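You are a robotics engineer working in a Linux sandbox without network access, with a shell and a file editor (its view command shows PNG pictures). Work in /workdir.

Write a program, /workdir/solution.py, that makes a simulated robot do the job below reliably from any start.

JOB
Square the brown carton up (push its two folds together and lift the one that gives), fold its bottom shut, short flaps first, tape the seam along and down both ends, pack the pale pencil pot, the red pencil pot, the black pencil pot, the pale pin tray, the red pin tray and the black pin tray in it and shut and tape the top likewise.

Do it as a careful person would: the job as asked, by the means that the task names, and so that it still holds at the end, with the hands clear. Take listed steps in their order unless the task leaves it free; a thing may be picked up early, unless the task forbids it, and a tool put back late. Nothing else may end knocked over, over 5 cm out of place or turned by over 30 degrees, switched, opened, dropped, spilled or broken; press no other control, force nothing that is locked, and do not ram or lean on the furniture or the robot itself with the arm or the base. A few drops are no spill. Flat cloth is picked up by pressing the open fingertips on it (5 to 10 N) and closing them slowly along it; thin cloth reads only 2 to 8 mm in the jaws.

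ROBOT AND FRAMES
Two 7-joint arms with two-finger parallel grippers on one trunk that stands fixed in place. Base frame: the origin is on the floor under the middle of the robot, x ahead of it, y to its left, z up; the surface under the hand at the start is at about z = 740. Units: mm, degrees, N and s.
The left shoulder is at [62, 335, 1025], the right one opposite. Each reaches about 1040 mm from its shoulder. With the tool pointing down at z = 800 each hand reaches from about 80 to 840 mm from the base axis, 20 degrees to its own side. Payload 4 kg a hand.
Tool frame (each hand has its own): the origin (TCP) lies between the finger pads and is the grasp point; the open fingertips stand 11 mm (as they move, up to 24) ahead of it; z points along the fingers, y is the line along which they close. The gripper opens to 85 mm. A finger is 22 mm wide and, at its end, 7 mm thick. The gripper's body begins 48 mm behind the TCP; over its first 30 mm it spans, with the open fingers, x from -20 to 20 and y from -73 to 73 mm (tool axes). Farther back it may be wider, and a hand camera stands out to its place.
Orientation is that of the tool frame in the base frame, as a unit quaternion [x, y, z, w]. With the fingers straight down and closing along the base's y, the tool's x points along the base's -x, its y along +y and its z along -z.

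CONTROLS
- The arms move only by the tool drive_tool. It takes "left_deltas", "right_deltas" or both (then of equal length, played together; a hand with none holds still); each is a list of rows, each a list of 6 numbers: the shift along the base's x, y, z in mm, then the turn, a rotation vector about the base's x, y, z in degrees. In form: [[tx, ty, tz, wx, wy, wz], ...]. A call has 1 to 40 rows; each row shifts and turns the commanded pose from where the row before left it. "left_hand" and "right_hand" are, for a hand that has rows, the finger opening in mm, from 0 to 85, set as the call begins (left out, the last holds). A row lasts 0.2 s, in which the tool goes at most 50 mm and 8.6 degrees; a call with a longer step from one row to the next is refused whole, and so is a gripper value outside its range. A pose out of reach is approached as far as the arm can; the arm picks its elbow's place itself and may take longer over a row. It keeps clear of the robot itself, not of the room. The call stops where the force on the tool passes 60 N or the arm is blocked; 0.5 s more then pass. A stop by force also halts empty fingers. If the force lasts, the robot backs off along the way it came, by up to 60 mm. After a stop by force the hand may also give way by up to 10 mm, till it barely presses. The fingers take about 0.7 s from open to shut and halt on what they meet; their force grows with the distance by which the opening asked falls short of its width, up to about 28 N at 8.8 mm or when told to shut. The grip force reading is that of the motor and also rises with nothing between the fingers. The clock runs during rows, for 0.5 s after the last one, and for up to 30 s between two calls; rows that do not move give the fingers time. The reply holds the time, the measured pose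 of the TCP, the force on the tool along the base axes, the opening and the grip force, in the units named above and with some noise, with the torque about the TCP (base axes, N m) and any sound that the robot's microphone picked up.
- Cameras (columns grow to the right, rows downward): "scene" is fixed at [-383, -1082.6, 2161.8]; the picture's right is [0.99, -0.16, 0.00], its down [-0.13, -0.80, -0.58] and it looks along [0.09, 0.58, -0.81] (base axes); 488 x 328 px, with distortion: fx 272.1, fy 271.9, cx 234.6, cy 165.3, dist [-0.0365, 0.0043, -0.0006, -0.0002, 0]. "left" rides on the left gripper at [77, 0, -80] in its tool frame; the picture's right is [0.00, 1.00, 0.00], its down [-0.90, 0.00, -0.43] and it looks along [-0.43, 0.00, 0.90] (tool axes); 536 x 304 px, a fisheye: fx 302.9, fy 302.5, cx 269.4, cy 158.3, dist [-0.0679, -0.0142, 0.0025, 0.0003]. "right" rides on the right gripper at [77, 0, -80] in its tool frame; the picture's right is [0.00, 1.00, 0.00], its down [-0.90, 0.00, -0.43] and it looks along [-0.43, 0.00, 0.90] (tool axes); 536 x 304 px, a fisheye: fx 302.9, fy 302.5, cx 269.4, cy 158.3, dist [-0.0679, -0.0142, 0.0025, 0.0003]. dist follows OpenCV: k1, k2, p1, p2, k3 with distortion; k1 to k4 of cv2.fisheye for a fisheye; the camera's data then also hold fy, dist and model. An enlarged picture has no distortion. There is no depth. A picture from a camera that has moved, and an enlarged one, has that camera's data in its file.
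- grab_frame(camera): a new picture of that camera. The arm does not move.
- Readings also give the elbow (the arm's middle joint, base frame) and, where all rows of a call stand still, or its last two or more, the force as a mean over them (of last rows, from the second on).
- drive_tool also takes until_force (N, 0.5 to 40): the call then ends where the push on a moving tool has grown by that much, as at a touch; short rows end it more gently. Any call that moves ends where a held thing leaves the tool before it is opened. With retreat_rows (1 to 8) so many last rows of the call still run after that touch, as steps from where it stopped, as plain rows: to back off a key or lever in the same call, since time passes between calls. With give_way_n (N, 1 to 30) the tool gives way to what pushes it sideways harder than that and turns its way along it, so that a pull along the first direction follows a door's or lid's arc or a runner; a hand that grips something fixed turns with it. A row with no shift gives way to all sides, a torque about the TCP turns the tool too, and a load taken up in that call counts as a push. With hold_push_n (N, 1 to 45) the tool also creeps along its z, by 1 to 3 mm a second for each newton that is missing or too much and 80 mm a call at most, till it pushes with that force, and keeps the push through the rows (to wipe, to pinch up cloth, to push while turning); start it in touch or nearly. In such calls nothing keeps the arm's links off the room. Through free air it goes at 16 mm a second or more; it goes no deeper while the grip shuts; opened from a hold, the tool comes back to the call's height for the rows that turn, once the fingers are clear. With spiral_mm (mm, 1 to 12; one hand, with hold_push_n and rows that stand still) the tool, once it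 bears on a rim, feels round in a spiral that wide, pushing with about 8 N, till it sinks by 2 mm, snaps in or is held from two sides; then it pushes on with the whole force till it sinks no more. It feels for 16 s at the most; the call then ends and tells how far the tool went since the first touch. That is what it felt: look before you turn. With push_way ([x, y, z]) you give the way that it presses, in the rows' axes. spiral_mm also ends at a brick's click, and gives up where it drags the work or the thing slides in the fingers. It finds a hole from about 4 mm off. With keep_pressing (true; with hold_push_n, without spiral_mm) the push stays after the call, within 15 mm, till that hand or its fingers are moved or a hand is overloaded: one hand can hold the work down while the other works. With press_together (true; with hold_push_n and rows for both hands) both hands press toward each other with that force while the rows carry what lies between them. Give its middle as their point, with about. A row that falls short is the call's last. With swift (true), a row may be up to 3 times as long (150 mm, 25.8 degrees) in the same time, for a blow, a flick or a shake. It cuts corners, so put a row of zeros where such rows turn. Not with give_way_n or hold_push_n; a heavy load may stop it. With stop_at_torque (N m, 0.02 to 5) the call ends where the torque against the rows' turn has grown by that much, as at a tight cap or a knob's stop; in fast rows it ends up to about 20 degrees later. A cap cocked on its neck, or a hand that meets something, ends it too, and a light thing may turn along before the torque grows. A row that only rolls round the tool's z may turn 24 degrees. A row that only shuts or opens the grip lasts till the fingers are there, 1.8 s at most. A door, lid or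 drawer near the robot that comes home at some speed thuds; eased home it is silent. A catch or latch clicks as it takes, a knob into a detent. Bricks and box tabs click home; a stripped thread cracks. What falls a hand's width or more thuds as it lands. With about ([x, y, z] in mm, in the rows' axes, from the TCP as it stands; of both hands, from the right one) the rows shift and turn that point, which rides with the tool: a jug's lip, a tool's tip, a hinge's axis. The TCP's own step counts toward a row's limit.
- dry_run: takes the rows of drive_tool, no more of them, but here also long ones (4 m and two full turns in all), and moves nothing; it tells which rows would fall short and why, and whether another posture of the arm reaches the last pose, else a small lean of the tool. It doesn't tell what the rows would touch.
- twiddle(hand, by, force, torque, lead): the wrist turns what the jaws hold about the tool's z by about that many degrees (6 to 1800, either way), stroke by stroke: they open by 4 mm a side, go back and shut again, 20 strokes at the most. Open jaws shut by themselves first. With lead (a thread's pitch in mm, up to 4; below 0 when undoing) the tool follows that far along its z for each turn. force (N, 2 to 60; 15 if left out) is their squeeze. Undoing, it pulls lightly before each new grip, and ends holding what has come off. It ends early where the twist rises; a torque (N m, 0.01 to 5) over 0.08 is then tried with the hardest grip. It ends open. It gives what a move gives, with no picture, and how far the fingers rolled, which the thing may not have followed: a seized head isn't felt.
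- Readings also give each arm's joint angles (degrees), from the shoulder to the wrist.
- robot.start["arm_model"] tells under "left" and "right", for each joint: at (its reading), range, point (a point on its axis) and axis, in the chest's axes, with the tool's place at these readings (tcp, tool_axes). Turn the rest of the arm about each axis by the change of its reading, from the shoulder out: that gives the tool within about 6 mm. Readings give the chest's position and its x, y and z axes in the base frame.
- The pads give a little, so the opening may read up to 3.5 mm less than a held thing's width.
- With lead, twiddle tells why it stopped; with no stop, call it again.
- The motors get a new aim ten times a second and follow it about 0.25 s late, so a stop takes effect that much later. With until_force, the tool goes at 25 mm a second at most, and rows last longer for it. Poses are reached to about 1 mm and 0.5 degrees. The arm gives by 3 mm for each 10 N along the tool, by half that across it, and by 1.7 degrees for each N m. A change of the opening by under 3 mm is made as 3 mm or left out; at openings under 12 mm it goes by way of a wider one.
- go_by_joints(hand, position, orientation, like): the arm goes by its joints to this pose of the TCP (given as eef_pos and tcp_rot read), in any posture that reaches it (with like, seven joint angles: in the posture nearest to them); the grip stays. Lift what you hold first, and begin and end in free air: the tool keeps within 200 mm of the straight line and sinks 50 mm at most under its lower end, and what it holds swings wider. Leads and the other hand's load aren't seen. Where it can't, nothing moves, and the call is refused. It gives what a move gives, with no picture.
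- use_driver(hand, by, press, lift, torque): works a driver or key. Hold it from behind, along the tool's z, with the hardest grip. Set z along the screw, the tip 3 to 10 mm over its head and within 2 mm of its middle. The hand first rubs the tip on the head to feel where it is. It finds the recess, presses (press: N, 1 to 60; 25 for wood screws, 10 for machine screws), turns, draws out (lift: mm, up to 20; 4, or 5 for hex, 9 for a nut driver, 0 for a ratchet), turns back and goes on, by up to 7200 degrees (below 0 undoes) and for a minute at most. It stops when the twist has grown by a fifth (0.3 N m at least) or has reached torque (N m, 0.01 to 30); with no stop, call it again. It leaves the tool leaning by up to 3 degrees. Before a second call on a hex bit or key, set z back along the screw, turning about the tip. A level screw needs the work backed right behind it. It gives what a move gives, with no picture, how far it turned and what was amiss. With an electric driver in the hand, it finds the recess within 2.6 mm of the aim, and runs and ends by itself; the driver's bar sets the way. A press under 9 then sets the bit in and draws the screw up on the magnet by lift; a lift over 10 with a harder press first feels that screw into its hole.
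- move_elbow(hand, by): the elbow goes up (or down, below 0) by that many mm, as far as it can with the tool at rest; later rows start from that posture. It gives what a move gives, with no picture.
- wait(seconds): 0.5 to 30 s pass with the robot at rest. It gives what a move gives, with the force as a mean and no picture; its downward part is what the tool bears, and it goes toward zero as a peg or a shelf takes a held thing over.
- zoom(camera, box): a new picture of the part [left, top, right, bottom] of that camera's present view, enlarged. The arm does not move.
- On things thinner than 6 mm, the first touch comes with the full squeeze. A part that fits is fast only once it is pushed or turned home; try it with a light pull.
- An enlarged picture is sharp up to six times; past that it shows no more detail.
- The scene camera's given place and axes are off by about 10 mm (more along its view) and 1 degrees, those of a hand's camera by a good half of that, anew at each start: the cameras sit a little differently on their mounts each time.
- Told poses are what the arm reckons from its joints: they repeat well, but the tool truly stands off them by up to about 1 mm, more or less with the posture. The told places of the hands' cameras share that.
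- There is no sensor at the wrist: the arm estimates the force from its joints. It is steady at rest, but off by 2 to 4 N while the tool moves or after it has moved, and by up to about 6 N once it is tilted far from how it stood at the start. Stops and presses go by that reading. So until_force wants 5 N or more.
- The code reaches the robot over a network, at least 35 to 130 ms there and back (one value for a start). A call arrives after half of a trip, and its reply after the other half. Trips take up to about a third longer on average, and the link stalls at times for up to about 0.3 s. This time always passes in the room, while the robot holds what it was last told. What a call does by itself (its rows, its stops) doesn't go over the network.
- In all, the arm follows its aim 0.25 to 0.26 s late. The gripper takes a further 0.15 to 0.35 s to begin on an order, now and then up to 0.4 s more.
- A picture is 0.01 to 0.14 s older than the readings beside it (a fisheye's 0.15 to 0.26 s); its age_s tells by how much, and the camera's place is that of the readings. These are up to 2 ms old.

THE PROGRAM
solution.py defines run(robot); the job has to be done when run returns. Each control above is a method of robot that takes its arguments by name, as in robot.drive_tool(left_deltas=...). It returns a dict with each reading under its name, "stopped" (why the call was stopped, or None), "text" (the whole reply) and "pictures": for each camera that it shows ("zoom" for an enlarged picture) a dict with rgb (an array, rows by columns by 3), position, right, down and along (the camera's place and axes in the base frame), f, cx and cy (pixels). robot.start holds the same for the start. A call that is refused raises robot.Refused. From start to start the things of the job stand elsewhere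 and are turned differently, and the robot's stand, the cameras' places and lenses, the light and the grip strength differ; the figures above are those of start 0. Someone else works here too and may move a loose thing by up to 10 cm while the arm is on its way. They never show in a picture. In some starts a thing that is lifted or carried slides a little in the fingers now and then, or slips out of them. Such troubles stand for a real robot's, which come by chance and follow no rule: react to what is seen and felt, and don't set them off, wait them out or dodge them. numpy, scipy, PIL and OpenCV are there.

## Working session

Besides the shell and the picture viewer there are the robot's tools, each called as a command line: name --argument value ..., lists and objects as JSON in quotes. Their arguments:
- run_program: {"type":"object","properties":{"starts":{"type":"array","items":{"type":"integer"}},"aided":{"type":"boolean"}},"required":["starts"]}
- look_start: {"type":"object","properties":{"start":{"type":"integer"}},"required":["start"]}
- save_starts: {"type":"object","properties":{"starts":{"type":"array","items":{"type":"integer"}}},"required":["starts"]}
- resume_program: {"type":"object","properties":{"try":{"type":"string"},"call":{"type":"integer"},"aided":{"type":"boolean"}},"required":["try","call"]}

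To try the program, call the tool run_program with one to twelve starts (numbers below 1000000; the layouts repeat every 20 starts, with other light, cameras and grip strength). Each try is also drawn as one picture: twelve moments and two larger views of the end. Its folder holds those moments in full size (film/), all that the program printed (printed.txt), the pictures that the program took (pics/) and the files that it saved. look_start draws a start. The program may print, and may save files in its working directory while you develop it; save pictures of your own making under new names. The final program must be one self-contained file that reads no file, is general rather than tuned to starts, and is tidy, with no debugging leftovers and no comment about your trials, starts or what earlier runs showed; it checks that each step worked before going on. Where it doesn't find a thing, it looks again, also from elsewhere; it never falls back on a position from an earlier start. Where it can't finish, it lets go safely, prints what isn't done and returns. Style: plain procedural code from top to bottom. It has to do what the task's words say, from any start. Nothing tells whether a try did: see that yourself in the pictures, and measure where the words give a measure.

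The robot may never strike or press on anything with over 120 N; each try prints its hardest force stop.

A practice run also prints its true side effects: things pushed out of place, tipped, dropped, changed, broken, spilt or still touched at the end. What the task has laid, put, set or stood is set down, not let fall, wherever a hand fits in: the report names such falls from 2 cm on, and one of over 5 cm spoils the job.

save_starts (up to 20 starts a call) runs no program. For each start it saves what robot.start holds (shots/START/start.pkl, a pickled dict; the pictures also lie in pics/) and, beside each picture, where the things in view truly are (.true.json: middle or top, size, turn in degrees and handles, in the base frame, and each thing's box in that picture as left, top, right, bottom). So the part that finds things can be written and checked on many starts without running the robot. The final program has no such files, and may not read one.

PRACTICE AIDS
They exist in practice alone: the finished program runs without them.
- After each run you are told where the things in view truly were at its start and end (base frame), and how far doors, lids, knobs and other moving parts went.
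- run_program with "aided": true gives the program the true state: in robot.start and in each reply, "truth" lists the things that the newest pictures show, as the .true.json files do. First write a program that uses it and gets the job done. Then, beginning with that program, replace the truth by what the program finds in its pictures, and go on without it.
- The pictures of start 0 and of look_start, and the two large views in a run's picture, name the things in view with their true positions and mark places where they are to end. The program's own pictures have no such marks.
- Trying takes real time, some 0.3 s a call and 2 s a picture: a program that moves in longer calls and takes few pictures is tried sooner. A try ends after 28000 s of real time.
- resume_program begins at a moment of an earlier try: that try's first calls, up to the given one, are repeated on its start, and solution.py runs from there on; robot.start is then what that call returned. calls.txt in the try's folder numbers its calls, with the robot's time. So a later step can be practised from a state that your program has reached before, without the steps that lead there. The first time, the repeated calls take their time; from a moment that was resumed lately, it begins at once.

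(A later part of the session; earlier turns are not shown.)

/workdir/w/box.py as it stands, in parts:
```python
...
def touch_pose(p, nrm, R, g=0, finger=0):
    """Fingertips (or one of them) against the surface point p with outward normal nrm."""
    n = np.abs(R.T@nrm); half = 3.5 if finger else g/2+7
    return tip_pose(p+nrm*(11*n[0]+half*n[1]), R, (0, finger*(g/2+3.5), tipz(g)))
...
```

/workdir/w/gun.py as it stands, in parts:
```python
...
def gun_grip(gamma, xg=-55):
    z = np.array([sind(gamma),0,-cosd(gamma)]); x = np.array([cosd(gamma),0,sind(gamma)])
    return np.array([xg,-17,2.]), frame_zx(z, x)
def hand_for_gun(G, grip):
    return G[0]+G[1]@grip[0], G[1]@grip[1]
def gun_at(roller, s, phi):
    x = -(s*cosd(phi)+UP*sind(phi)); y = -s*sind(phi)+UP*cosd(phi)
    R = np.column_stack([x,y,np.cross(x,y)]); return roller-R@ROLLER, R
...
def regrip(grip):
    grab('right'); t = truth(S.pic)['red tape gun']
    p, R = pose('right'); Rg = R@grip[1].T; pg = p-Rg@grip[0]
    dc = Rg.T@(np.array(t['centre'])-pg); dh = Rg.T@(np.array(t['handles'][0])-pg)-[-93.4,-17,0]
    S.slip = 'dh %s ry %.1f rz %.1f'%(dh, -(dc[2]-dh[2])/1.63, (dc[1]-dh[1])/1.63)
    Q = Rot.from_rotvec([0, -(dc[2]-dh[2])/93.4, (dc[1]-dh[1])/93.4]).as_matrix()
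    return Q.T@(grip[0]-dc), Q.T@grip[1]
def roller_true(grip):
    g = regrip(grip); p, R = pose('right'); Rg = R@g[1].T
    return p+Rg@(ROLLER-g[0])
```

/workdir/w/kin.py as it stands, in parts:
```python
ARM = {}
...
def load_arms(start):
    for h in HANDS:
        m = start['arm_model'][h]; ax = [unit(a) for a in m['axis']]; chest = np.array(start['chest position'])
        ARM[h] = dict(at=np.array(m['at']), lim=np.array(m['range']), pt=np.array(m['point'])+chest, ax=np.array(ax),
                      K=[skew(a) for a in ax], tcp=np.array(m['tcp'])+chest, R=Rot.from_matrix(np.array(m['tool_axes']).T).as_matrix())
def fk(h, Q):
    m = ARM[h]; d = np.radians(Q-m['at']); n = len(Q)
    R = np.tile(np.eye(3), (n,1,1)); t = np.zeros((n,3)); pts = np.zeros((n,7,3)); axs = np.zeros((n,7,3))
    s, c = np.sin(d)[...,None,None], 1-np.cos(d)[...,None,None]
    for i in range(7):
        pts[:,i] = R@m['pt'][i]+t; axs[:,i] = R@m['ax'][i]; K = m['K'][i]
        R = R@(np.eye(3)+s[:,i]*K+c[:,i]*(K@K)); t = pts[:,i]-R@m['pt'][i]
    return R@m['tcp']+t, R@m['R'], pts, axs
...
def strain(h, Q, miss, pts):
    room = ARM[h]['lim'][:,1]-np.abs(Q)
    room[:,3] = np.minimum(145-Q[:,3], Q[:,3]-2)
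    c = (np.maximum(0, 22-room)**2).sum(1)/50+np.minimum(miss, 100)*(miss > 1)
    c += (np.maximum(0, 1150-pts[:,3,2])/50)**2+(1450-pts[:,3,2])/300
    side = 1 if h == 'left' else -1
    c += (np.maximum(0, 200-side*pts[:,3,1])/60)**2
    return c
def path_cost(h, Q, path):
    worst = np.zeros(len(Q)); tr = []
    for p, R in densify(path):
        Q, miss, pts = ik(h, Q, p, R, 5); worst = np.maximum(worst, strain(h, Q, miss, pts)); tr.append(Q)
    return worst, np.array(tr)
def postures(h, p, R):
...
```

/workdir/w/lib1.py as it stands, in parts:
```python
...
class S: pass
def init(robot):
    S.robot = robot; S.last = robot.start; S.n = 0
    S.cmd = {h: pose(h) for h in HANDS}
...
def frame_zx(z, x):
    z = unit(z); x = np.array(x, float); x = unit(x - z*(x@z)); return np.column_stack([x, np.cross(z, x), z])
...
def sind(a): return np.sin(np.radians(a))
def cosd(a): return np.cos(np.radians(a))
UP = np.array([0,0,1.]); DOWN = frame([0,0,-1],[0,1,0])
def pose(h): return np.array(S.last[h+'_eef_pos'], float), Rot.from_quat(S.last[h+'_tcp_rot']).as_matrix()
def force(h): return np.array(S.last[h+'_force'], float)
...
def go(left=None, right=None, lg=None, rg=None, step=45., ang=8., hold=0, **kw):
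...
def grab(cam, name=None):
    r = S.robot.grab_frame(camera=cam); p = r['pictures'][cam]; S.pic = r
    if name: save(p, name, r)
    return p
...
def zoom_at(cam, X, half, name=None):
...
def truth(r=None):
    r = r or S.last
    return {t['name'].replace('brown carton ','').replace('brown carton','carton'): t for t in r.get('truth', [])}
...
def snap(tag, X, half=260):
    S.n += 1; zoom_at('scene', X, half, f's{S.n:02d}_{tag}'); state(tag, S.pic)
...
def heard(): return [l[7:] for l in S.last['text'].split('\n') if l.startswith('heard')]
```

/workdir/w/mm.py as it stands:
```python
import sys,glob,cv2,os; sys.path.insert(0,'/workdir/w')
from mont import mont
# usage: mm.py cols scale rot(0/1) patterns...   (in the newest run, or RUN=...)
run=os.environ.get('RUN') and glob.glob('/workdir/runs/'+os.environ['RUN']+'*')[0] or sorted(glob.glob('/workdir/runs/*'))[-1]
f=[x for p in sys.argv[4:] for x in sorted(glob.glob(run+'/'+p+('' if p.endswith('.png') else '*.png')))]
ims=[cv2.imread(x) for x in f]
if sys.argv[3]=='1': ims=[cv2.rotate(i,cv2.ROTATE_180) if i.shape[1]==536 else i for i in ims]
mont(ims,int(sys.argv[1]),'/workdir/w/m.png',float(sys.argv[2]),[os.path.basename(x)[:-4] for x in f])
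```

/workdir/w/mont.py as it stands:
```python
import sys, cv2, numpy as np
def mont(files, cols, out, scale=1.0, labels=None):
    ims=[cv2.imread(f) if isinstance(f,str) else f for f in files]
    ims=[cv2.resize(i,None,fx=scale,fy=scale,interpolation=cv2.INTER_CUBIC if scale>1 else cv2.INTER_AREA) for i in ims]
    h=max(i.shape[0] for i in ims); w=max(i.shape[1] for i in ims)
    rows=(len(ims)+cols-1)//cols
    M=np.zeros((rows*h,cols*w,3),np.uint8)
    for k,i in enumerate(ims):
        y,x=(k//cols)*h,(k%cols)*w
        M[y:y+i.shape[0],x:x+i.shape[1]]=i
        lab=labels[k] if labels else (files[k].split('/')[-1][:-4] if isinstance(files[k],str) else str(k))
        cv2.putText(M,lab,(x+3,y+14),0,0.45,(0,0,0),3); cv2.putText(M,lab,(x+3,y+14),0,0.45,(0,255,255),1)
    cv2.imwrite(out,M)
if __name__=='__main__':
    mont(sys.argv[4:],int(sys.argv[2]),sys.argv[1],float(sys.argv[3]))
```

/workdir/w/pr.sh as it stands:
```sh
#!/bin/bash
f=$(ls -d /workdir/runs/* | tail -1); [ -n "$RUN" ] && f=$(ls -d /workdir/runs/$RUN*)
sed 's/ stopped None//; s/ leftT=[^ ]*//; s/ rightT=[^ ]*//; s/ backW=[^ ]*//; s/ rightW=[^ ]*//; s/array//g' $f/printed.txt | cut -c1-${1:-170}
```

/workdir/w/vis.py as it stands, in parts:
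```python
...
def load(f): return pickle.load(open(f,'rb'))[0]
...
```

View /workdir/w/m.png

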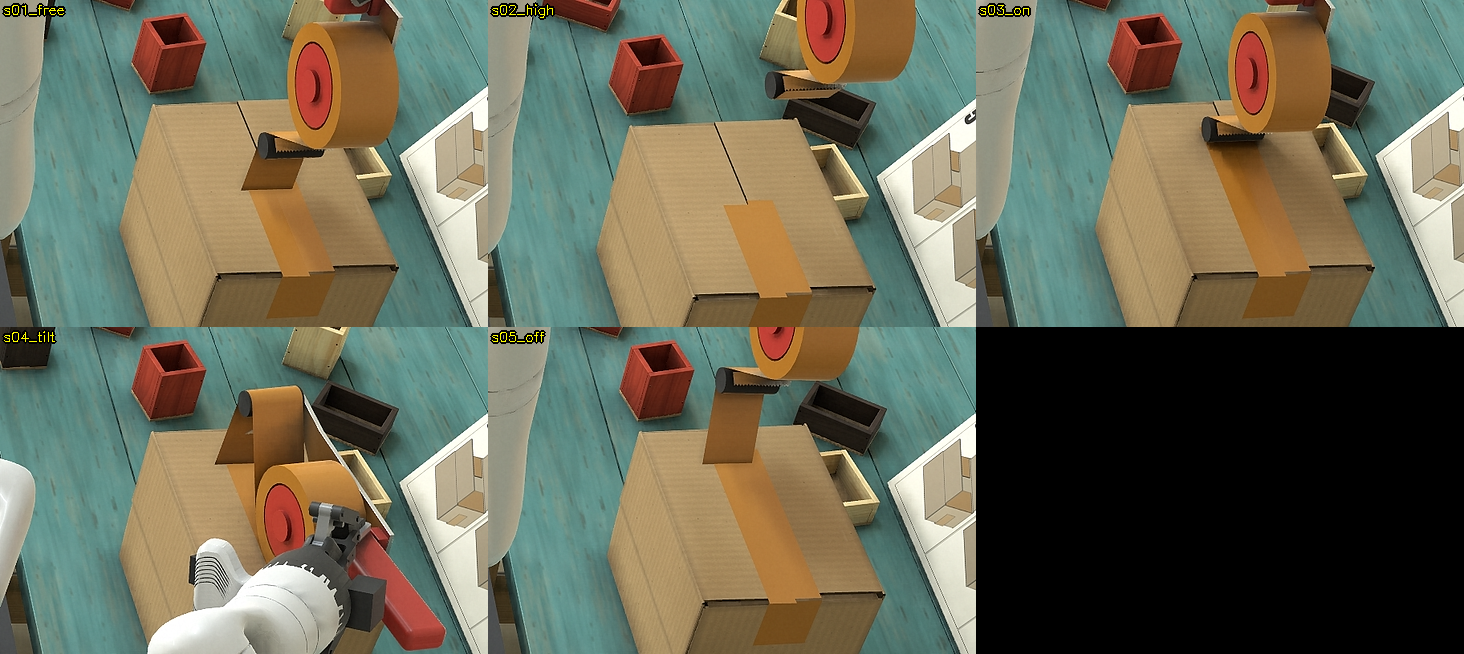

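```bash
cd /workdir; cat > w/t4.py <<'EOF'
exec(open('w/lib1.py').read()); exec(open('w/kin.py').read()); exec(open('w/gun.py').read()); exec(open('w/box.py').read())
d=pickle.load(open('shots/3/start.pkl','rb')); load_arms(d)
print(ARM['right']['pt'].round(0))
def chain(h,Q):
    p,R,pts,ax=fk(h,Q); W=p-310*R[:,:,2]; sh=np.tile([60,332 if h=='left' else -332,1025.],(len(Q),1))
    K=[sh-[0,0,250],sh,pts[:,3],W,p-60*R[:,:,2]]
    return np.concatenate([a[:,None]+(b-a)[:,None]*np.linspace(0,1,9)[None,:,None] for a,b in zip(K,K[1:])],1)
for top in (917,836):
  for T0,yaw in (((379,-234),-87),((400,-300),-90),((450,-300),-90),((450,-300),-75),((450,-300),-105),((400,-160),-90),((500,-200),-75)):
    u=np.array([cosd(yaw),sind(yaw),0]); v=np.cross(UP,u); T=np.array([*T0,top])
    out=[]
    for phi in (15,30,42):
        G=gun_at(T-125*u-50*UP,-u,phi); ps=hand_for_gun(G,gun_grip(50))
        Qr=postures('right',*ps)
        if not len(Qr): out.append('none'); continue
        cr=strain('right',Qr,np.zeros(len(Qr)),fk('right',Qr)[2]); Qr=Qr[np.argsort(cr)[:1]]
        A=np.vstack([chain('right',Qr)[0],G[0]+np.outer(np.linspace(-130,40,6),G[1][:,0])])
        for lv,lu in ((0,0),(20,0),(20,-20)):
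            R=frame_zx(-(UP+v*np.tan(np.radians(lv))+u*np.tan(np.radians(lu))),v); pl=touch_pose(T-40*u+55*v,UP,R,50)
            Ql=postures('left',*pl)
            if not len(Ql): out.append('  --  '); continue
            B=chain('left',Ql); D=np.linalg.norm(B[:,:,None]-A,axis=3).min((1,2)); cl=strain('left',Ql,np.zeros(len(Ql)),fk('left',Ql)[2])
            k=np.argmin(cl); out.append('%3d/%3d'%(D[k],D[cl<8].max() if (cl<8).any() else 0))
        out.append('c%.0f |'%cr.min())
    print(top,T0,yaw,' '.join(out))
EOF
python3 w/t4.py
```

```text
[[  60. -330.  896.]
 [  58. -335. 1025.]
 [ 152. -368. 1210.]
 [ 245. -390. 1398.]
 [ 414. -270. 1373.]
 [ 501. -211. 1359.]
 [ 501. -211. 1191.]]
917 (379, -234) -87  42/ 51   --    62/ 64 c19 |  30/ 33   --    46/ 77 c11 |  73/ 76   --   106/133 c4 |
917 (400, -300) -90   --     --    49/ 56 c16 |   --     --    44/ 48 c7 |   --     --    95/ 96 c2 |
917 (450, -300) -90   --     --     --   c15 |   --     --     --   c6 |   --     --     --   c2 |
917 (450, -300) -75   --     --   135/135 c12 |   --     --   152/152 c4 |   --     --   133/133 c0 |
917 (450, -300) -105   --     --     --   c20 |   --     --     --   c11 |   --     --     --   c4 |
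917 (400, -160) -90  60/ 81  44/ 52  73/ 74 c34 |  18/ 28  41/ 48  21/ 25 c19 |  22/ 37  13/ 51  16/ 92 c10 |
917 (500, -200) -75  54/ 55   --    78/ 78 c16 |  28/ 32   --    68/ 96 c8 |  57/ 63   --   113/133 c3 |
836 (379, -234) -87  90/ 95  78/ 78  99/ 99 c22 |  50/ 59  39/ 39  73/ 73 c14 |  80/ 81  59/ 68 103/131 c7 |
836 (400, -300) -90  48/  0   --    97/ 98 c19 |  28/  0   --    74/ 75 c10 |  35/  0   --   105/115 c4 |
836 (450, -300) -90   --     --     --   c18 |   --     --     --   c9 |   --     --     --   c3 |
836 (450, -300) -75  81/  0   --   168/169 c16 |  83/  0   --   152/152 c8 |  79/  0   --   133/133 c2 |
836 (450, -300) -105   --     --     --   c23 |   --     --     --   c11 |   --     --     --   c5 |
836 (400, -160) -90 114/119 100/108 119/119 c39 |  36/ 57  18/ 28  56/ 57 c20 |  16/ 39  21/ 25  33/ 64 c12 |
836 (500, -200) -75  96/ 99   --   121/121 c20 |  60/ 71   --    95/ 99 c11 |  87/ 88   --   111/133 c5 |
```

```bash
cd /workdir; cat > w/t4.py <<'EOF'
exec(open('w/lib1.py').read()); exec(open('w/kin.py').read()); exec(open('w/gun.py').read()); exec(open('w/box.py').read())
d=pickle.load(open('shots/3/start.pkl','rb')); load_arms(d)
def chain(h,Q):
    p,R,pts,ax=fk(h,Q); W=p-310*R[:,:,2]; sh=np.tile([60,332 if h=='left' else -332,1025.],(len(Q),1))
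    K=[sh-[0,0,250],sh,pts[:,3],W,p-100*R[:,:,2]]
    return np.concatenate([a[:,None]+(b-a)[:,None]*np.linspace(0,1,9)[None,:,None] for a,b in zip(K,K[1:])],1)
for top in (917,836):
  for T0 in ((350,-200),(350,-300),(400,-150),(400,-250),(400,-350),(480,-150),(480,-250),(480,-350),(560,-250)):
   out=[]
   for yaw in (-110,-100,-90,-80,-70,-60):
    u=np.array([cosd(yaw),sind(yaw),0]); v=np.cross(UP,u); T=np.array([*T0,top])
    path=[hand_for_gun(gun_at(T+a*u+z*UP,-u,f),gun_grip(52)) for a,z,f in ((140,-55,112),(125,13,100),(100,13,80),(0,13,70),(-110,13,45),(-135,0,38),(-135,-55,38))]
    Q=postures('right',*path[0]); c,tr=path_cost('right',Q,path); k=np.argmin(c); A=chain('right',tr[-5:,k]).reshape(-1,3)
    R=frame_zx(-(UP+v*0.55-u*0.9),v); pl=touch_pose(T-60*u+62*v,UP,R,0)
    Ql=postures('left',*pl)
    if not len(Ql): out.append('c%2.0f    --    |'%min(c[k],99)); continue
    B=chain('left',Ql); D=np.linalg.norm(B[:,:,None]-A,axis=3).min((1,2)); cl=strain('left',Ql,np.zeros(len(Ql)),fk('left',Ql)[2])
    j=np.argmin(cl); out.append('c%2.0f l%2.0f d%3d |'%(min(c[k],99),cl[j],D[j]))
   print(top,T0,' '.join(out))
EOF
python3 w/t4.py
```

```text
917 (350, -200) c27 l 1 d 23 | c17 l 1 d 19 | c12 l 0 d 28 | c 8 l 0 d 93 | c 5 l 0 d158 | c 4 l 0 d226 |
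917 (350, -300) c 9 l 4 d  7 | c 7 l 1 d 72 | c 6 l 1 d115 | c 5 l 0 d179 | c 2 l 0 d228 | c 1 l 0 d228 |
917 (400, -150) c62 l 1 d 12 | c35 l 1 d 23 | c17 l 0 d 10 | c11 l 0 d 39 | c 7 l 0 d113 | c 4 l 0 d174 |
917 (400, -250) c17    --    | c10 l 1 d 21 | c 7 l 1 d 57 | c 5 l 0 d116 | c 3 l 0 d182 | c 2 l 0 d228 |
917 (400, -350) c 5    --    | c 3    --    | c 2 l 1 d159 | c 2 l 1 d213 | c 1 l 0 d228 | c 2 l 0 d228 |
917 (480, -150) c99    --    | c45 l 1 d 25 | c17 l 1 d 18 | c11 l 0 d 15 | c 8 l 0 d 80 | c 4 l 0 d162 |
917 (480, -250) c22    --    | c11    --    | c 8 l 1 d 41 | c 5 l 1 d 92 | c 3 l 0 d155 | c 1 l 0 d228 |
917 (480, -350) c 6    --    | c 4    --    | c 3    --    | c 3 l 1 d190 | c 1 l 1 d228 | c 2 l 0 d228 |
917 (560, -250) c68    --    | c14    --    | c10    --    | c 5 l 1 d 78 | c 2 l 1 d143 | c 1 l 0 d208 |Traceback (most recent call last):
  File "/workdir/w/t4.py", line 13, in <module>
    Q=postures('right',*path[0]); c,tr=path_cost('right',Q,path); k=np.argmin(c); A=chain('right',tr[-5:,k]).reshape(-1,3)
                                       ~~~~~~~~~^^^^^^^^^^^^^^^^
  File "<string>", line 46, in path_cost
  File "<string>", line 22, in ik
    return umr_maximum(a, axis, None, out, keepdims, initial, where)
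ValueError: zero-size array to reduction operation maximum which has no identity
```

```bash
cd /workdir; sed -i 's/for top in (917,836)/for top in (836,)/; s/Q=postures(.right.,\*path\[0\]); c,tr/Q=postures("right",*path[0])\n    if not len(Q): out.append("   no right  |"); continue\n    c,tr/; s/(-110,-100,-90,-80,-70,-60)/(-90,-80,-70,-60,-50,-40)/' w/t4.py; python3 w/t4.py; python3 - <<'EOF'
import json,glob,numpy as np
for s in range(20):
    T={}
    for f in glob.glob(f'/workdir/shots/{s}/pics/*.true.json'):
        d=json.load(open(f)); d=d if isinstance(d,list) else d.get('things',d)
        for t in d: T[t['name']]=t
    def g(n): 
        t=T.get(n); return '%4d %4d %4d'%(t['centre'][0],t['centre'][1],t['yaw']) if t else '      -       '
    print(s,'carton',g('brown carton'),'gun',g('red tape gun'),'leaf',g('leaflet'),'items',' '.join('%d,%d'%tuple(t['centre'][:2]) for n,t in T.items() if 'pot' in n or 'tray' in n))
EOF
```

```text
836 (350, -200) c14 l 1 d 31 | c11 l 0 d 94 | c 8 l 0 d165 | c 4 l 0 d228 | c 5 l 1 d228 | c 8 l 2 d227 |
836 (350, -300) c 7 l 1 d125 | c 8 l 1 d188 | c 7 l 0 d228 | c 8 l 0 d228 | c11 l 0 d227 | c14 l 0 d228 |
836 (400, -150) c17 l 1 d 18 | c13 l 0 d 36 | c11 l 0 d107 | c 7 l 0 d177 | c 3 l 0 d228 | c 3 l 2 d228 |
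836 (400, -250) c 9 l 1 d 57 | c 8 l 1 d118 | c 6 l 0 d193 | c 5 l 0 d228 | c 6 l 0 d228 | c11 l 0 d227 |
836 (400, -350) c 4 l 1 d149 | c 4 l 1 d219 | c 6 l 1 d228 | c10 l 1 d228 | c14 l 1 d227 | c19 l 1 d227 |
836 (480, -150) c17 l 1 d 20 | c15 l 1 d 20 | c12 l 0 d 81 | c 8 l 0 d159 | c 5 l 0 d228 | c 2 l 0 d228 |
836 (480, -250) c11 l 1 d 40 | c 8 l 1 d 98 | c 6 l 1 d169 | c 4 l 0 d228 | c 4 l 0 d228 | c10 l 0 d228 |
836 (480, -350) c 5    --    | c 4 l 1 d195 | c 3 l 1 d228 | c 6 l 1 d228 | c16 l 1 d228 | c31 l 1 d228 |
836 (560, -250) c 7    --    | c 5 l 1 d 78 | c 3 l 1 d148 | c 2 l 1 d225 | c 3 l 1 d228 | c11 l 0 d228 |
0 carton  473 -307 -105 gun       -        leaf       -        items 357,175 357,45 603,117 345,-67 484,-78 511,44
1 carton  588 -225 -105 gun       -        leaf       -        items 438,32 495,208 534,116 388,-104 405,199 572,11
2 carton  504 -306 -107 gun       -        leaf       -        items 535,-93 612,-90 374,14 432,-80 495,113 646,167
3 carton  373 -155  -90 gun       -        leaf  707 -235  -90 items 572,179 383,103 235,185 545,-47 345,256 581,64
4 carton  381  -76  -74 gun       -        leaf  732 -130  -83 items 309,294 541,389 590,230 363,117 448,236 553,86
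5 carton  373  -55  -90 gun       -        leaf       -        items 498,364 409,317 312,293 268,160 415,140 583,216
6 carton  554 -135 -114 gun       -        leaf       -        items 470,316 593,303 425,182 428,88 537,163 748,122
7 carton  349 -135  -73 gun       -        leaf       -        items 384,294 576,346 497,120 399,75 339,194 618,173
8 carton  346 -215  -74 gun       -        leaf  689 -332  -90 items 528,208 618,-43 351,46 291,139 473,45 640,100
9 carton  408  -76  -70 gun       -        leaf       -        items 529,251 541,158 695,231 349,112 361,202 451,362
10 carton       -        gun       -        leaf  737  -88  -94 items 387,217 470,246 471,387 631,229 367,352 411,92
11 carton  414 -228  -99 gun       -        leaf  707 -335  -90 items 227,113 459,10 535,145 418,167 247,-26 574,-9
12 carton  423 -205  -90 gun       -        leaf       -        items 300,170 420,203 630,108 282,19 406,-4 638,0
13 carton  369  -77  -78 gun       -        leaf       -        items 414,231 601,334 516,229 350,115 477,131 638,198
14 carton  365 -180  -98 gun       -        leaf  653 -150  -87 items 258,233 450,117 346,183 253,109 434,5 455,245
15 carton  377 -258  -64 gun       -        leaf  737 -213  -82 items 299,229 503,-16 388,210 377,-39 580,202 360,101
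16 carton  423 -155  -90 gun       -        leaf       -        items 343,135 409,215 516,150 343,35 311,266 468,61
17 carton  339 -158  -82 gun       -        leaf       -        items 378,190 525,189 695,141 314,29 467,38 590,54
18 carton  448 -280  -71 gun       -        leaf       -        items 447,100 367,-94 351,47 590,93 460,-11 627,-115
19 carton  399 -247 -106 gun       -        leaf  680 -397  -99 items 526,191 348,62 412,-35 311,-55 487,53 635,-64
```

```bash
cd /workdir; cat > w/e17.py <<'EOF'
def run(robot):
    init(robot); load_arms(robot.start)
    u = np.array([cosd(-87),sind(-87),0]); v = np.cross(UP, u)
    T = np.array([376.5,-234,917.])
    def P(a, b, z): return T+a*u+b*v+z*UP
    def rep(tag):
        d = roller_true(grip0)-T
        print(tag, 'roller', np.array([d@u,d@v,d[2]]), 'Fr', force('right'), heard(), S.last['stopped'], truth(S.pic).get('carton',{}).get('centre'))
    grip0 = gun_grip(45)
    def at(X, phi): return hand_for_gun(gun_at(X,-u,phi),grip)
    S.scene = grab('scene'); grip = regrip(grip0)
    p, R = pose('left')
    go(left=[(p+40*UP,R), (p+[100,350,120],R)], step=25)
    a = 5
    for b in (24,18,12):
        go(right=[at(P(a,b,25),80), at(P(a,b,16),80)], step=10); go(right=at(P(a,b,11.5),80), step=3, hold=1); a -= 18
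        go(right=at(P(a,b,11.5),80), step=8, hold=2); rep('v%d'%b); go(right=at(P(a,b,25),80))
    snap('lat', P(0,0,0), 130)
    go(right=[at(P(a,0,25),f) for f in (90,100,110,120)], ang=5)
    go(right=at(P(a,0,11),120), step=3, hold=1); a -= 15
    go(right=at(P(a,0,11),120), step=8, hold=2); rep('roll')
    for k in (10,25,45):
        go(right=at(P(a-k,0,19),120), step=8, hold=2); rep('span%d'%k)
    snap('blade', P(-50,0,0), 130)
    go(right=[at(P(a-45,0,25),f) for f in (110,95,80)], ang=5); snap('after', P(-50,0,0), 130)
    go(right=[at(P(a,0,20),80), at(P(a,0,11.5),80), at(P(-108,0,11.5),80)], step=5, hold=2); rep('end')
    go(right=[at(P(-110,0,20),f) for f in (70,55,40)]+[at(P(-135,0,15),40), at(P(-135,0,-8),40)], step=10, ang=5, hold=2); rep('corner')
    go(right=at(P(-125,0,-8),40), step=3, hold=1); rep('wall')
    go(right=at(P(-112,0,-45),40), step=5, hold=2); rep('down')
    snap('wall', P(-100,0,0), 160)
EOF
cat w/lib1.py w/kin.py w/box.py w/gun.py w/e17.py > solution.py
```

```text
(no output)
```

resume_program --try "029_start3" --call 150 --aided true

```text
start 3: the program ran to its end; ended at 311 s after 41 calls; force stops 0; side effects: tape gun is still touched; picture: runs/031_start3/film.png
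truly, at the start (base frame, mm): brown carton middle [373.0, -155.0, 742.0], turned -90.0 degrees; pale pencil pot middle [572.0, 179.0, 775.0], turned -32.0 degrees; brown carton inside top [331.0, -155.0, 823.0], turned -90.0 degrees; red pencil pot middle [383.0, 103.0, 775.0], turned -168.0 degrees; black pencil pot middle [235.0, 185.0, 775.0], turned 3.0 degrees; pale pin tray middle [545.0, -47.0, 757.0], turned -80.0 degrees; red pin tray middle [345.0, 256.0, 757.0], turned 152.0 degrees; black pin tray middle [581.0, 64.0, 757.0], turned 144.0 degrees; leaflet middle [707.0, -235.0, 873.0], turned -90.0 degrees; brown carton front top flap middle [462.0, -155.0, 742.0], turned to 0.0 degrees (shut 90.0, open 0.0); brown carton left top flap middle [458.0, -125.0, 748.0], turned to 0.0 degrees (shut 90.0, open 0.0); brown carton back top flap middle [462.0, -315.0, 751.0], turned to 0.0 degrees (shut 90.0, open 0.0); brown carton left wall middle [373.0, -125.0, 748.0], turned to 2.0 degrees (shut 90.0, open 0.0); brown carton back wall middle [373.0, -315.0, 751.0], turned to 178.0 degrees (shut 90.0, open 0.0); brown carton left bottom flap middle [288.0, -125.0, 748.0], turned to 0.0 degrees (shut 90.0, open 0.0); brown carton front bottom flap middle [284.0, -155.0, 742.0], turned to 0.0 degrees (shut 90.0, open 0.0)
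truly, at the end (base frame, mm): brown carton middle [296.0, -251.0, 869.0], turned -88.0 degrees; pale pencil pot middle [572.0, 179.0, 775.0], turned -32.0 degrees; brown carton inside top [378.0, -249.0, 911.0], turned -88.0 degrees; red pencil pot middle [383.0, 103.0, 775.0], turned -168.0 degrees; pale pin tray middle [545.0, -47.0, 757.0], turned -80.0 degrees; red pin tray middle [345.0, 256.0, 757.0], turned 152.0 degrees; black pin tray middle [581.0, 64.0, 757.0], turned 144.0 degrees; red tape gun middle [367.0, -47.0, 1003.0], turned -87.0 degrees; brown carton left wall middle [374.0, -134.0, 869.0], turned to 91.8 degrees (shut 90.0, open 0.0); brown carton left bottom flap middle [377.0, -175.0, 913.0], turned to 89.9 degrees (shut 90.0, open 0.0); brown carton back bottom flap middle [419.0, -243.0, 917.0], turned to 90.2 degrees (shut 90.0, open 0.0); brown carton front bottom flap middle [337.0, -250.0, 917.0], turned to 90.2 degrees (shut 90.0, open 0.0); brown carton left top flap middle [374.0, -134.0, 784.0], turned to 0.0 degrees (shut 90.0, open 0.0); brown carton back wall middle [459.0, -241.0, 869.0], turned to 88.2 degrees (shut 90.0, open 0.0); brown carton right bottom flap middle [378.0, -317.0, 913.0], turned to 89.9 degrees (shut 90.0, open 0.0); brown carton front top flap middle [297.0, -251.0, 780.0], turned to 1.0 degrees (shut 90.0, open 0.0)
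truly, parts that move: brown carton front top flap turns from 90 (shut) to 0 (open) degrees: 0 at the start, -0.7 to 1 on the way, 1 at the end; brown carton left top flap turns from 90 (shut) to 0 (open) degrees: 0 at the start, 0 to 0 on the way, 0 at the end; brown carton back top flap turns from 90 (shut) to 0 (open) degrees: 0 at the start, 0 to 0 on the way, 0 at the end; brown carton left wall turns from 90 (shut) to 0 (open) degrees: 2 at the start, 2 to 91.8 on the way, 91.8 at the end; brown carton back wall turns from 90 (shut) to 0 (open) degrees: 178 at the start, 88.2 to 178 on the way, 88.2 at the end; brown carton left bottom flap turns from 90 (shut) to 0 (open) degrees: 0 at the start, 0 to 90 on the way, 89.9 at the end; brown carton front bottom flap turns from 90 (shut) to 0 (open) degrees: 0 at the start, 0 to 90.3 on the way, 90.2 at the end; brown carton back bottom flap turns from 90 (shut) to 0 (open) degrees: 90.3 at the start, 90.2 to 90.3 on the way, 90.2 at the end
v24 roller [-12.6  26.8  13.9] Fr [ 1.2 -1.3 -0.5] [] None [295.0, -236.0, 869.0]
v18 roller [-29.9  20.7  13.9] Fr [ 0.5 -1.2 -0.5] [] None [295.0, -236.0, 869.0]
v12 roller [-48.4  13.2  13.9] Fr [ 1.6 -2.5  0.7] ['rip'] None [295.0, -236.0, 869.0]
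lat backB=90.2 backW=88.2 frontB=90.2 frontT=1.0 leftB=89.9 leftW=91.8 rightB=89.9 rightW=91.8 | carton [295.0, -236.0, 869.0] y-87.0 t90 | red tape gun [388.0, -210.0, 1091.0] y-84.0 t90
roll roller [-65.    2.   12.4] Fr [ 0.8 -1.7 -2.4] [] None [295.0, -236.0, 869.0]
span10 roller [-71.2   1.2  17.3] Fr [ 0.8 -1.4 -7.6] [] None [295.0, -236.0, 869.0]
span25 roller [-88.7   1.1  20. ] Fr [ 2.2 -2.7 -6.3] [] None [295.0, -236.0, 869.0]
span45 roller [-108.6    2.1   20. ] Fr [ 1.5 -2.  -6.7] [] None [295.0, -236.0, 869.0]
blade backB=90.2 backW=88.2 frontB=90.2 leftB=89.9 leftW=91.8 rightB=89.9 rightW=91.8 | carton [295.0, -236.0, 869.0] y-87.0 t90 | red tape gun [378.0, -240.0, 1034.0] y92.0 t90
after backB=90.2 backW=88.2 frontB=90.2 leftB=89.9 leftW=91.8 rightB=89.9 rightW=91.8 | carton [295.0, -236.0, 869.0] y-87.0 t90 | red tape gun [373.0, -150.0, 1091.0] y-83.0 t91
end roller [-108.3    1.6   12.9] Fr [ 1.  -1.3 -0.2] ['rip'] None [295.0, -236.0, 869.0]
corner roller [-135.7    1.5   -8.4] Fr [ 2.5 -2.1 -6.6] [] None [295.0, -236.0, 869.0]
wall roller [-125.7    0.8   -7.4] Fr [ 1.1 -0.9 -5.8] [] None [295.0, -239.0, 869.0]
down roller [-110.7    1.   -43.3] Fr [ 2.3 -1.4 -5.1] [] None [296.0, -251.0, 869.0]
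wall backB=90.2 backW=88.2 frontB=90.2 frontT=1.0 leftB=89.9 leftT=0.0 leftW=91.8 rightB=89.9 | carton [296.0, -251.0, 869.0] y-88.0 t90 | red tape gun [367.0, -47.0, 1003.0] y-87.0 t90
```

```bash
cd /workdir; w/pr.sh 200 | head -3; python3 w/mm.py 2 1.2 0 's0'
```

```text
v24 roller [-12.6  26.8  13.9] Fr [ 1.2 -1.3 -0.5] [] None [295.0, -236.0, 869.0]
v18 roller [-29.9  20.7  13.9] Fr [ 0.5 -1.2 -0.5] [] None [295.0, -236.0, 869.0]
v12 roller [-48.4  13.2  13.9] Fr [ 1.6 -2.5  0.7] ['rip'] None [295.0, -236.0, 869.0]
```

View /workdir/w/m.png

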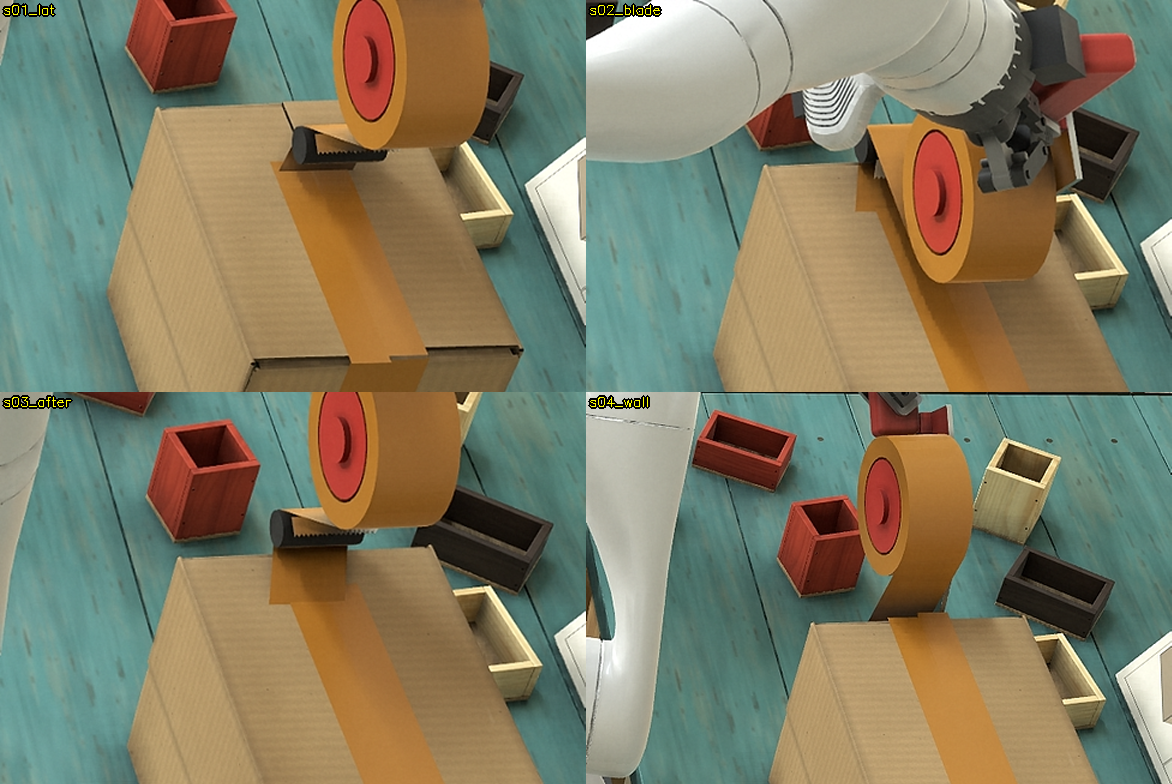

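```bash
cd /workdir; python3 - <<'EOF'
s=open('w/e17.py').read()
s=s[:s.index('    a = 5')]+'''    a = 5
    for f, z in ((127,11),(120,11),(108,11),(80,13.6)):
        go(right=[at(P(a,0,25),g) for g in np.linspace(S.f if hasattr(S,'f') else 80,f,5)], ang=5); S.f = f
        go(right=at(P(a,0,z),f), step=3, hold=1); rep('down'); a -= 28
        go(right=at(P(a,0,z),f), step=8, hold=2); rep('phi%d'%f); go(right=at(P(a,0,25),f)); zoom_at('scene', P(-30,0,0), 110, 's%02d'%(200-f))
'''
open('w/e18.py','w').write(s)
EOF
cat w/lib1.py w/kin.py w/box.py w/gun.py w/e18.py > solution.py
```

```text
(no output)
```

resume_program --try "029_start3" --call 150 --aided true

```text
start 3: the program ran to its end; ended at 295 s after 31 calls; force stops 0; side effects: tape gun is still touched; picture: runs/032_start3/film.png
truly, at the start (base frame, mm): brown carton middle [373.0, -155.0, 742.0], turned -90.0 degrees; pale pencil pot middle [572.0, 179.0, 775.0], turned -32.0 degrees; brown carton inside top [331.0, -155.0, 823.0], turned -90.0 degrees; red pencil pot middle [383.0, 103.0, 775.0], turned -168.0 degrees; black pencil pot middle [235.0, 185.0, 775.0], turned 3.0 degrees; pale pin tray middle [545.0, -47.0, 757.0], turned -80.0 degrees; red pin tray middle [345.0, 256.0, 757.0], turned 152.0 degrees; black pin tray middle [581.0, 64.0, 757.0], turned 144.0 degrees; leaflet middle [707.0, -235.0, 873.0], turned -90.0 degrees; brown carton front top flap middle [462.0, -155.0, 742.0], turned to 0.0 degrees (shut 90.0, open 0.0); brown carton left top flap middle [458.0, -125.0, 748.0], turned to 0.0 degrees (shut 90.0, open 0.0); brown carton back top flap middle [462.0, -315.0, 751.0], turned to 0.0 degrees (shut 90.0, open 0.0); brown carton left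 wall middle [373.0, -125.0, 748.0], turned to 2.0 degrees (shut 90.0, open 0.0); brown carton back wall middle [373.0, -315.0, 751.0], turned to 178.0 degrees (shut 90.0, open 0.0); brown carton left bottom flap middle [288.0, -125.0, 748.0], turned to 0.0 degrees (shut 90.0, open 0.0); brown carton front bottom flap middle [284.0, -155.0, 742.0], turned to 0.0 degrees (shut 90.0, open 0.0)
truly, at the end (base frame, mm): brown carton middle [295.0, -237.0, 869.0], turned -87.0 degrees; pale pencil pot middle [572.0, 179.0, 775.0], turned -32.0 degrees; brown carton inside top [376.0, -234.0, 911.0], turned -87.0 degrees; red pencil pot middle [383.0, 103.0, 775.0], turned -168.0 degrees; black pencil pot middle [235.0, 185.0, 775.0], turned 3.0 degrees; pale pin tray middle [545.0, -47.0, 757.0], turned -80.0 degrees; red pin tray middle [345.0, 256.0, 757.0], turned 152.0 degrees; black pin tray middle [581.0, 64.0, 757.0], turned 144.0 degrees; red tape gun middle [372.0, -153.0, 1091.0], turned -84.0 degrees; brown carton left bottom flap middle [374.0, -160.0, 913.0], turned to 89.9 degrees (shut 90.0, open 0.0); brown carton front bottom flap middle [335.0, -236.0, 917.0], turned to 90.2 degrees (shut 90.0, open 0.0); brown carton back bottom flap middle [417.0, -227.0, 917.0], turned to 90.2 degrees (shut 90.0, open 0.0); brown carton left wall middle [371.0, -119.0, 869.0], turned to 91.8 degrees (shut 90.0, open 0.0); brown carton right bottom flap middle [378.0, -302.0, 913.0], turned to 89.9 degrees (shut 90.0, open 0.0); brown carton back wall middle [458.0, -225.0, 869.0], turned to 88.2 degrees (shut 90.0, open 0.0); brown carton right wall middle [382.0, -343.0, 869.0], turned to 91.8 degrees (shut 90.0, open 0.0)
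truly, parts that move: brown carton front top flap turns from 90 (shut) to 0 (open) degrees: 0 at the start, -0.7 to 0.9 on the way, 0.9 at the end; brown carton left top flap turns from 90 (shut) to 0 (open) degrees: 0 at the start, 0 to 0 on the way, 0 at the end; brown carton back top flap turns from 90 (shut) to 0 (open) degrees: 0 at the start, 0 to 0 on the way, 0 at the end; brown carton left wall turns from 90 (shut) to 0 (open) degrees: 2 at the start, 2 to 91.8 on the way, 91.8 at the end; brown carton back wall turns from 90 (shut) to 0 (open) degrees: 178 at the start, 88.2 to 178 on the way, 88.2 at the end; brown carton left bottom flap turns from 90 (shut) to 0 (open) degrees: 0 at the start, 0 to 90 on the way, 89.9 at the end; brown carton front bottom flap turns from 90 (shut) to 0 (open) degrees: 0 at the start, 0 to 90.3 on the way, 90.2 at the end; brown carton back bottom flap turns from 90 (shut) to 0 (open) degrees: 90.3 at the start, 90.2 to 90.3 on the way, 90.2 at the end
down roller [ 3.9  3.6 12.7] Fr [-0.5 -1.4 -6.3] [] None [295.0, -237.0, 869.0]
phi127 roller [-23.    2.7  12.5] Fr [ 1.9 -1.9 -4.6] [] None [295.0, -237.0, 869.0]
down roller [-23.4   1.6  13. ] Fr [ 1.1 -1.4 -3.6] [] None [295.0, -237.0, 869.0]
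phi120 roller [-53.4   1.5  14.1] Fr [ 1.8 -1.9 -3.2] [] None [295.0, -237.0, 869.0]
down roller [-52.3   1.5  13.3] Fr [ 1.5 -2.8 -3.7] [] None [295.0, -237.0, 869.0]
phi108 roller [-79.1   1.8  12.3] Fr [ 1.4 -2.4 -1.2] ['snap, rip'] None [295.0, -237.0, 869.0]
down roller [-78.1   0.6  14.9] Fr [ 1.3 -1.6 -5.9] [] None [295.0, -237.0, 869.0]
phi80 roller [-108.8    2.9   14.2] Fr [ 1.1 -1.6 -6.9] [] None [295.0, -237.0, 869.0]
```

```bash
cd /workdir; python3 - <<'EOF'
s=open('w/e18.py').read()
s=s.replace("((127,11),(120,11),(108,11),(80,13.6))","((126,5),(126,7),(126,9),(126,3))").replace("'s%02d'%(200-f)","'s%02d'%z")
open('w/e18.py','w').write(s)
EOF
cat w/lib1.py w/kin.py w/box.py w/gun.py w/e18.py > solution.py
```

```text
(no output)
```

resume_program --try "029_start3" --call 150 --aided true

```text
start 3: the program ran to its end; ended at 296 s after 31 calls; force stops 0; side effects: tape gun is still touched; picture: runs/033_start3/film.png
truly, at the start (base frame, mm): brown carton middle [373.0, -155.0, 742.0], turned -90.0 degrees; pale pencil pot middle [572.0, 179.0, 775.0], turned -32.0 degrees; brown carton inside top [331.0, -155.0, 823.0], turned -90.0 degrees; red pencil pot middle [383.0, 103.0, 775.0], turned -168.0 degrees; black pencil pot middle [235.0, 185.0, 775.0], turned 3.0 degrees; pale pin tray middle [545.0, -47.0, 757.0], turned -80.0 degrees; red pin tray middle [345.0, 256.0, 757.0], turned 152.0 degrees; black pin tray middle [581.0, 64.0, 757.0], turned 144.0 degrees; leaflet middle [707.0, -235.0, 873.0], turned -90.0 degrees; brown carton front top flap middle [462.0, -155.0, 742.0], turned to 0.0 degrees (shut 90.0, open 0.0); brown carton left top flap middle [458.0, -125.0, 748.0], turned to 0.0 degrees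 (shut 90.0, open 0.0); brown carton back top flap middle [462.0, -315.0, 751.0], turned to 0.0 degrees (shut 90.0, open 0.0); brown carton left wall middle [373.0, -125.0, 748.0], turned to 2.0 degrees (shut 90.0, open 0.0); brown carton back wall middle [373.0, -315.0, 751.0], turned to 178.0 degrees (shut 90.0, open 0.0); brown carton left bottom flap middle [288.0, -125.0, 748.0], turned to 0.0 degrees (shut 90.0, open 0.0); brown carton front bottom flap middle [284.0, -155.0, 742.0], turned to 0.0 degrees (shut 90.0, open 0.0)
truly, at the end (base frame, mm): brown carton middle [295.0, -236.0, 869.0], turned -87.0 degrees; pale pencil pot middle [572.0, 179.0, 775.0], turned -32.0 degrees; brown carton inside top [376.0, -232.0, 911.0], turned -87.0 degrees; red pencil pot middle [383.0, 103.0, 775.0], turned -168.0 degrees; black pencil pot middle [235.0, 185.0, 775.0], turned 3.0 degrees; pale pin tray middle [545.0, -47.0, 757.0], turned -80.0 degrees; red pin tray middle [345.0, 256.0, 757.0], turned 152.0 degrees; black pin tray middle [581.0, 64.0, 757.0], turned 144.0 degrees; red tape gun middle [377.0, -251.0, 1026.0], turned 93.0 degrees; brown carton right bottom flap middle [379.0, -301.0, 913.0], turned to 90.0 degrees (shut 90.0, open 0.0); brown carton front bottom flap middle [335.0, -234.0, 917.0], turned to 90.3 degrees (shut 90.0, open 0.0); brown carton back bottom flap middle [417.0, -225.0, 917.0], turned to 90.2 degrees (shut 90.0, open 0.0); brown carton left bottom flap middle [374.0, -159.0, 913.0], turned to 90.0 degrees (shut 90.0, open 0.0); brown carton right wall middle [382.0, -342.0, 869.0], turned to 91.8 degrees (shut 90.0, open 0.0); brown carton back wall middle [458.0, -223.0, 869.0], turned to 88.2 degrees (shut 90.0, open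 0.0); brown carton left wall middle [371.0, -118.0, 869.0], turned to 91.8 degrees (shut 90.0, open 0.0)
truly, parts that move: brown carton front top flap turns from 90 (shut) to 0 (open) degrees: 0 at the start, -0.7 to 1 on the way, 1 at the end; brown carton left top flap turns from 90 (shut) to 0 (open) degrees: 0 at the start, 0 to 0 on the way, 0 at the end; brown carton back top flap turns from 90 (shut) to 0 (open) degrees: 0 at the start, 0 to 0 on the way, 0 at the end; brown carton left wall turns from 90 (shut) to 0 (open) degrees: 2 at the start, 2 to 91.8 on the way, 91.8 at the end; brown carton back wall turns from 90 (shut) to 0 (open) degrees: 178 at the start, 88.2 to 178 on the way, 88.2 at the end; brown carton left bottom flap turns from 90 (shut) to 0 (open) degrees: 0 at the start, 0 to 90 on the way, 90 at the end; brown carton front bottom flap turns from 90 (shut) to 0 (open) degrees: 0 at the start, 0 to 90.3 on the way, 90.3 at the end; brown carton back bottom flap turns from 90 (shut) to 0 (open) degrees: 90.3 at the start, 90.2 to 90.3 on the way, 90.2 at the end
down roller [ 0.7  2.8 13.6] Fr [ 3.2 -2.9  0.2] [] None [295.0, -236.0, 869.0]
phi126 roller [-27.3   3.2  13.6] Fr [ 1.5 -2.5 -1.8] ['rip'] None [295.0, -236.0, 869.0]
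down roller [-25.1   0.3  12.5] Fr [ 0.8 -3.  -0.8] [] None [295.0, -236.0, 869.0]
phi126 roller [-54.2   2.6  11.7] Fr [ 1.9 -2.5 -0.1] ['rip'] None [295.0, -236.0, 869.0]
down roller [-52.5   2.5  12.6] Fr [ 1.3 -2.7 -3. ] [] None [295.0, -236.0, 869.0]
phi126 roller [-82.3   0.6  12.7] Fr [ 1.1 -2.6 -2.3] ['rip'] None [295.0, -236.0, 869.0]
down roller [-85.    0.5  13.5] Fr [ 1.5 -2.5  1. ] [] None [295.0, -236.0, 869.0]
phi126 roller [-113.     2.2   13.4] Fr [ 0.7 -2.4  0.1] ['rip'] None [295.0, -235.0, 870.0]
```

```bash
cd /workdir; sed -n '/^def run/,$p' runs/016_start0/solution.py; python3 - <<'EOF'
import pickle,glob,numpy as np
for s in range(10):
    T={}
    for f in glob.glob(f'/workdir/runs/016_start{s}/*.pkl'):
        p,r=pickle.load(open(f,'rb'))
        for t in r.get('truth',[]): T[t['name']]=t
    def g(n): 
        t=T.get(n); return '%4d %4d %4d'%(t['centre'][0],t['centre'][1],t['yaw']) if t else '      -       '
    print(s,'carton',g('brown carton'),'gun',g('red tape gun'),'leaf',g('leaflet'))
print({k:v for k,v in p.items() if k!='rgb'})
EOF
ls -la --time-style=full-iso runs | grep 016; RUN=016_start1 python3 w/mm.py 2 1.2 0 'left_A' 'right_A' 'left_B' 'right_B'
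```

```text
def run(robot):
    init(robot); load_arms(robot.start)
    pickle.dump(robot.start, open('start.pkl','wb'))
    for h, y in (('left',150),('right',-330)):
        sg = 1 if h == 'left' else -1
        A = cam_pose(np.array([400,y,1340.]), [400,y,740], up=(-1,0,0))
        B = cam_pose(np.array([430,y-sg*130,1160.]), [430,y+sg*30,740], up=(0,sg,0))
        enter(h, [B, A], False)
        grab(h, h+'_B')
        go(**{h: A}, hold=1)
        grab(h, h+'_A'); zoom(h, [40,0,496,304], h+'_Z')
drwxr-xr-x  4 agent agent 4096 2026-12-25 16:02:43.619998876 +0000 016_start0
drwxr-xr-x  4 agent agent 4096 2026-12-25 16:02:45.023998876 +0000 016_start1
drwxr-xr-x  4 agent agent 4096 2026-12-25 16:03:05.199998876 +0000 016_start2
drwxr-xr-x  4 agent agent 4096 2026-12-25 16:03:07.947998876 +0000 016_start3
drwxr-xr-x  4 agent agent 4096 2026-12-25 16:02:43.263998876 +0000 016_start4
drwxr-xr-x  4 agent agent 4096 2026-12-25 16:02:15.127998876 +0000 016_start5
drwxr-xr-x  4 agent agent 4096 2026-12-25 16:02:20.315998876 +0000 016_start6
drwxr-xr-x  4 agent agent 4096 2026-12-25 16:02:40.907998876 +0000 016_start7
drwxr-xr-x  4 agent agent 4096 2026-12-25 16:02:05.247998876 +0000 016_start8
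drwxr-xr-x  4 agent agent 4096 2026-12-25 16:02:20.019998876 +0000 016_start9Traceback (most recent call last):
  File "<stdin>", line 5, in <module>
ValueError: too many values to unpack (expected 2)
```

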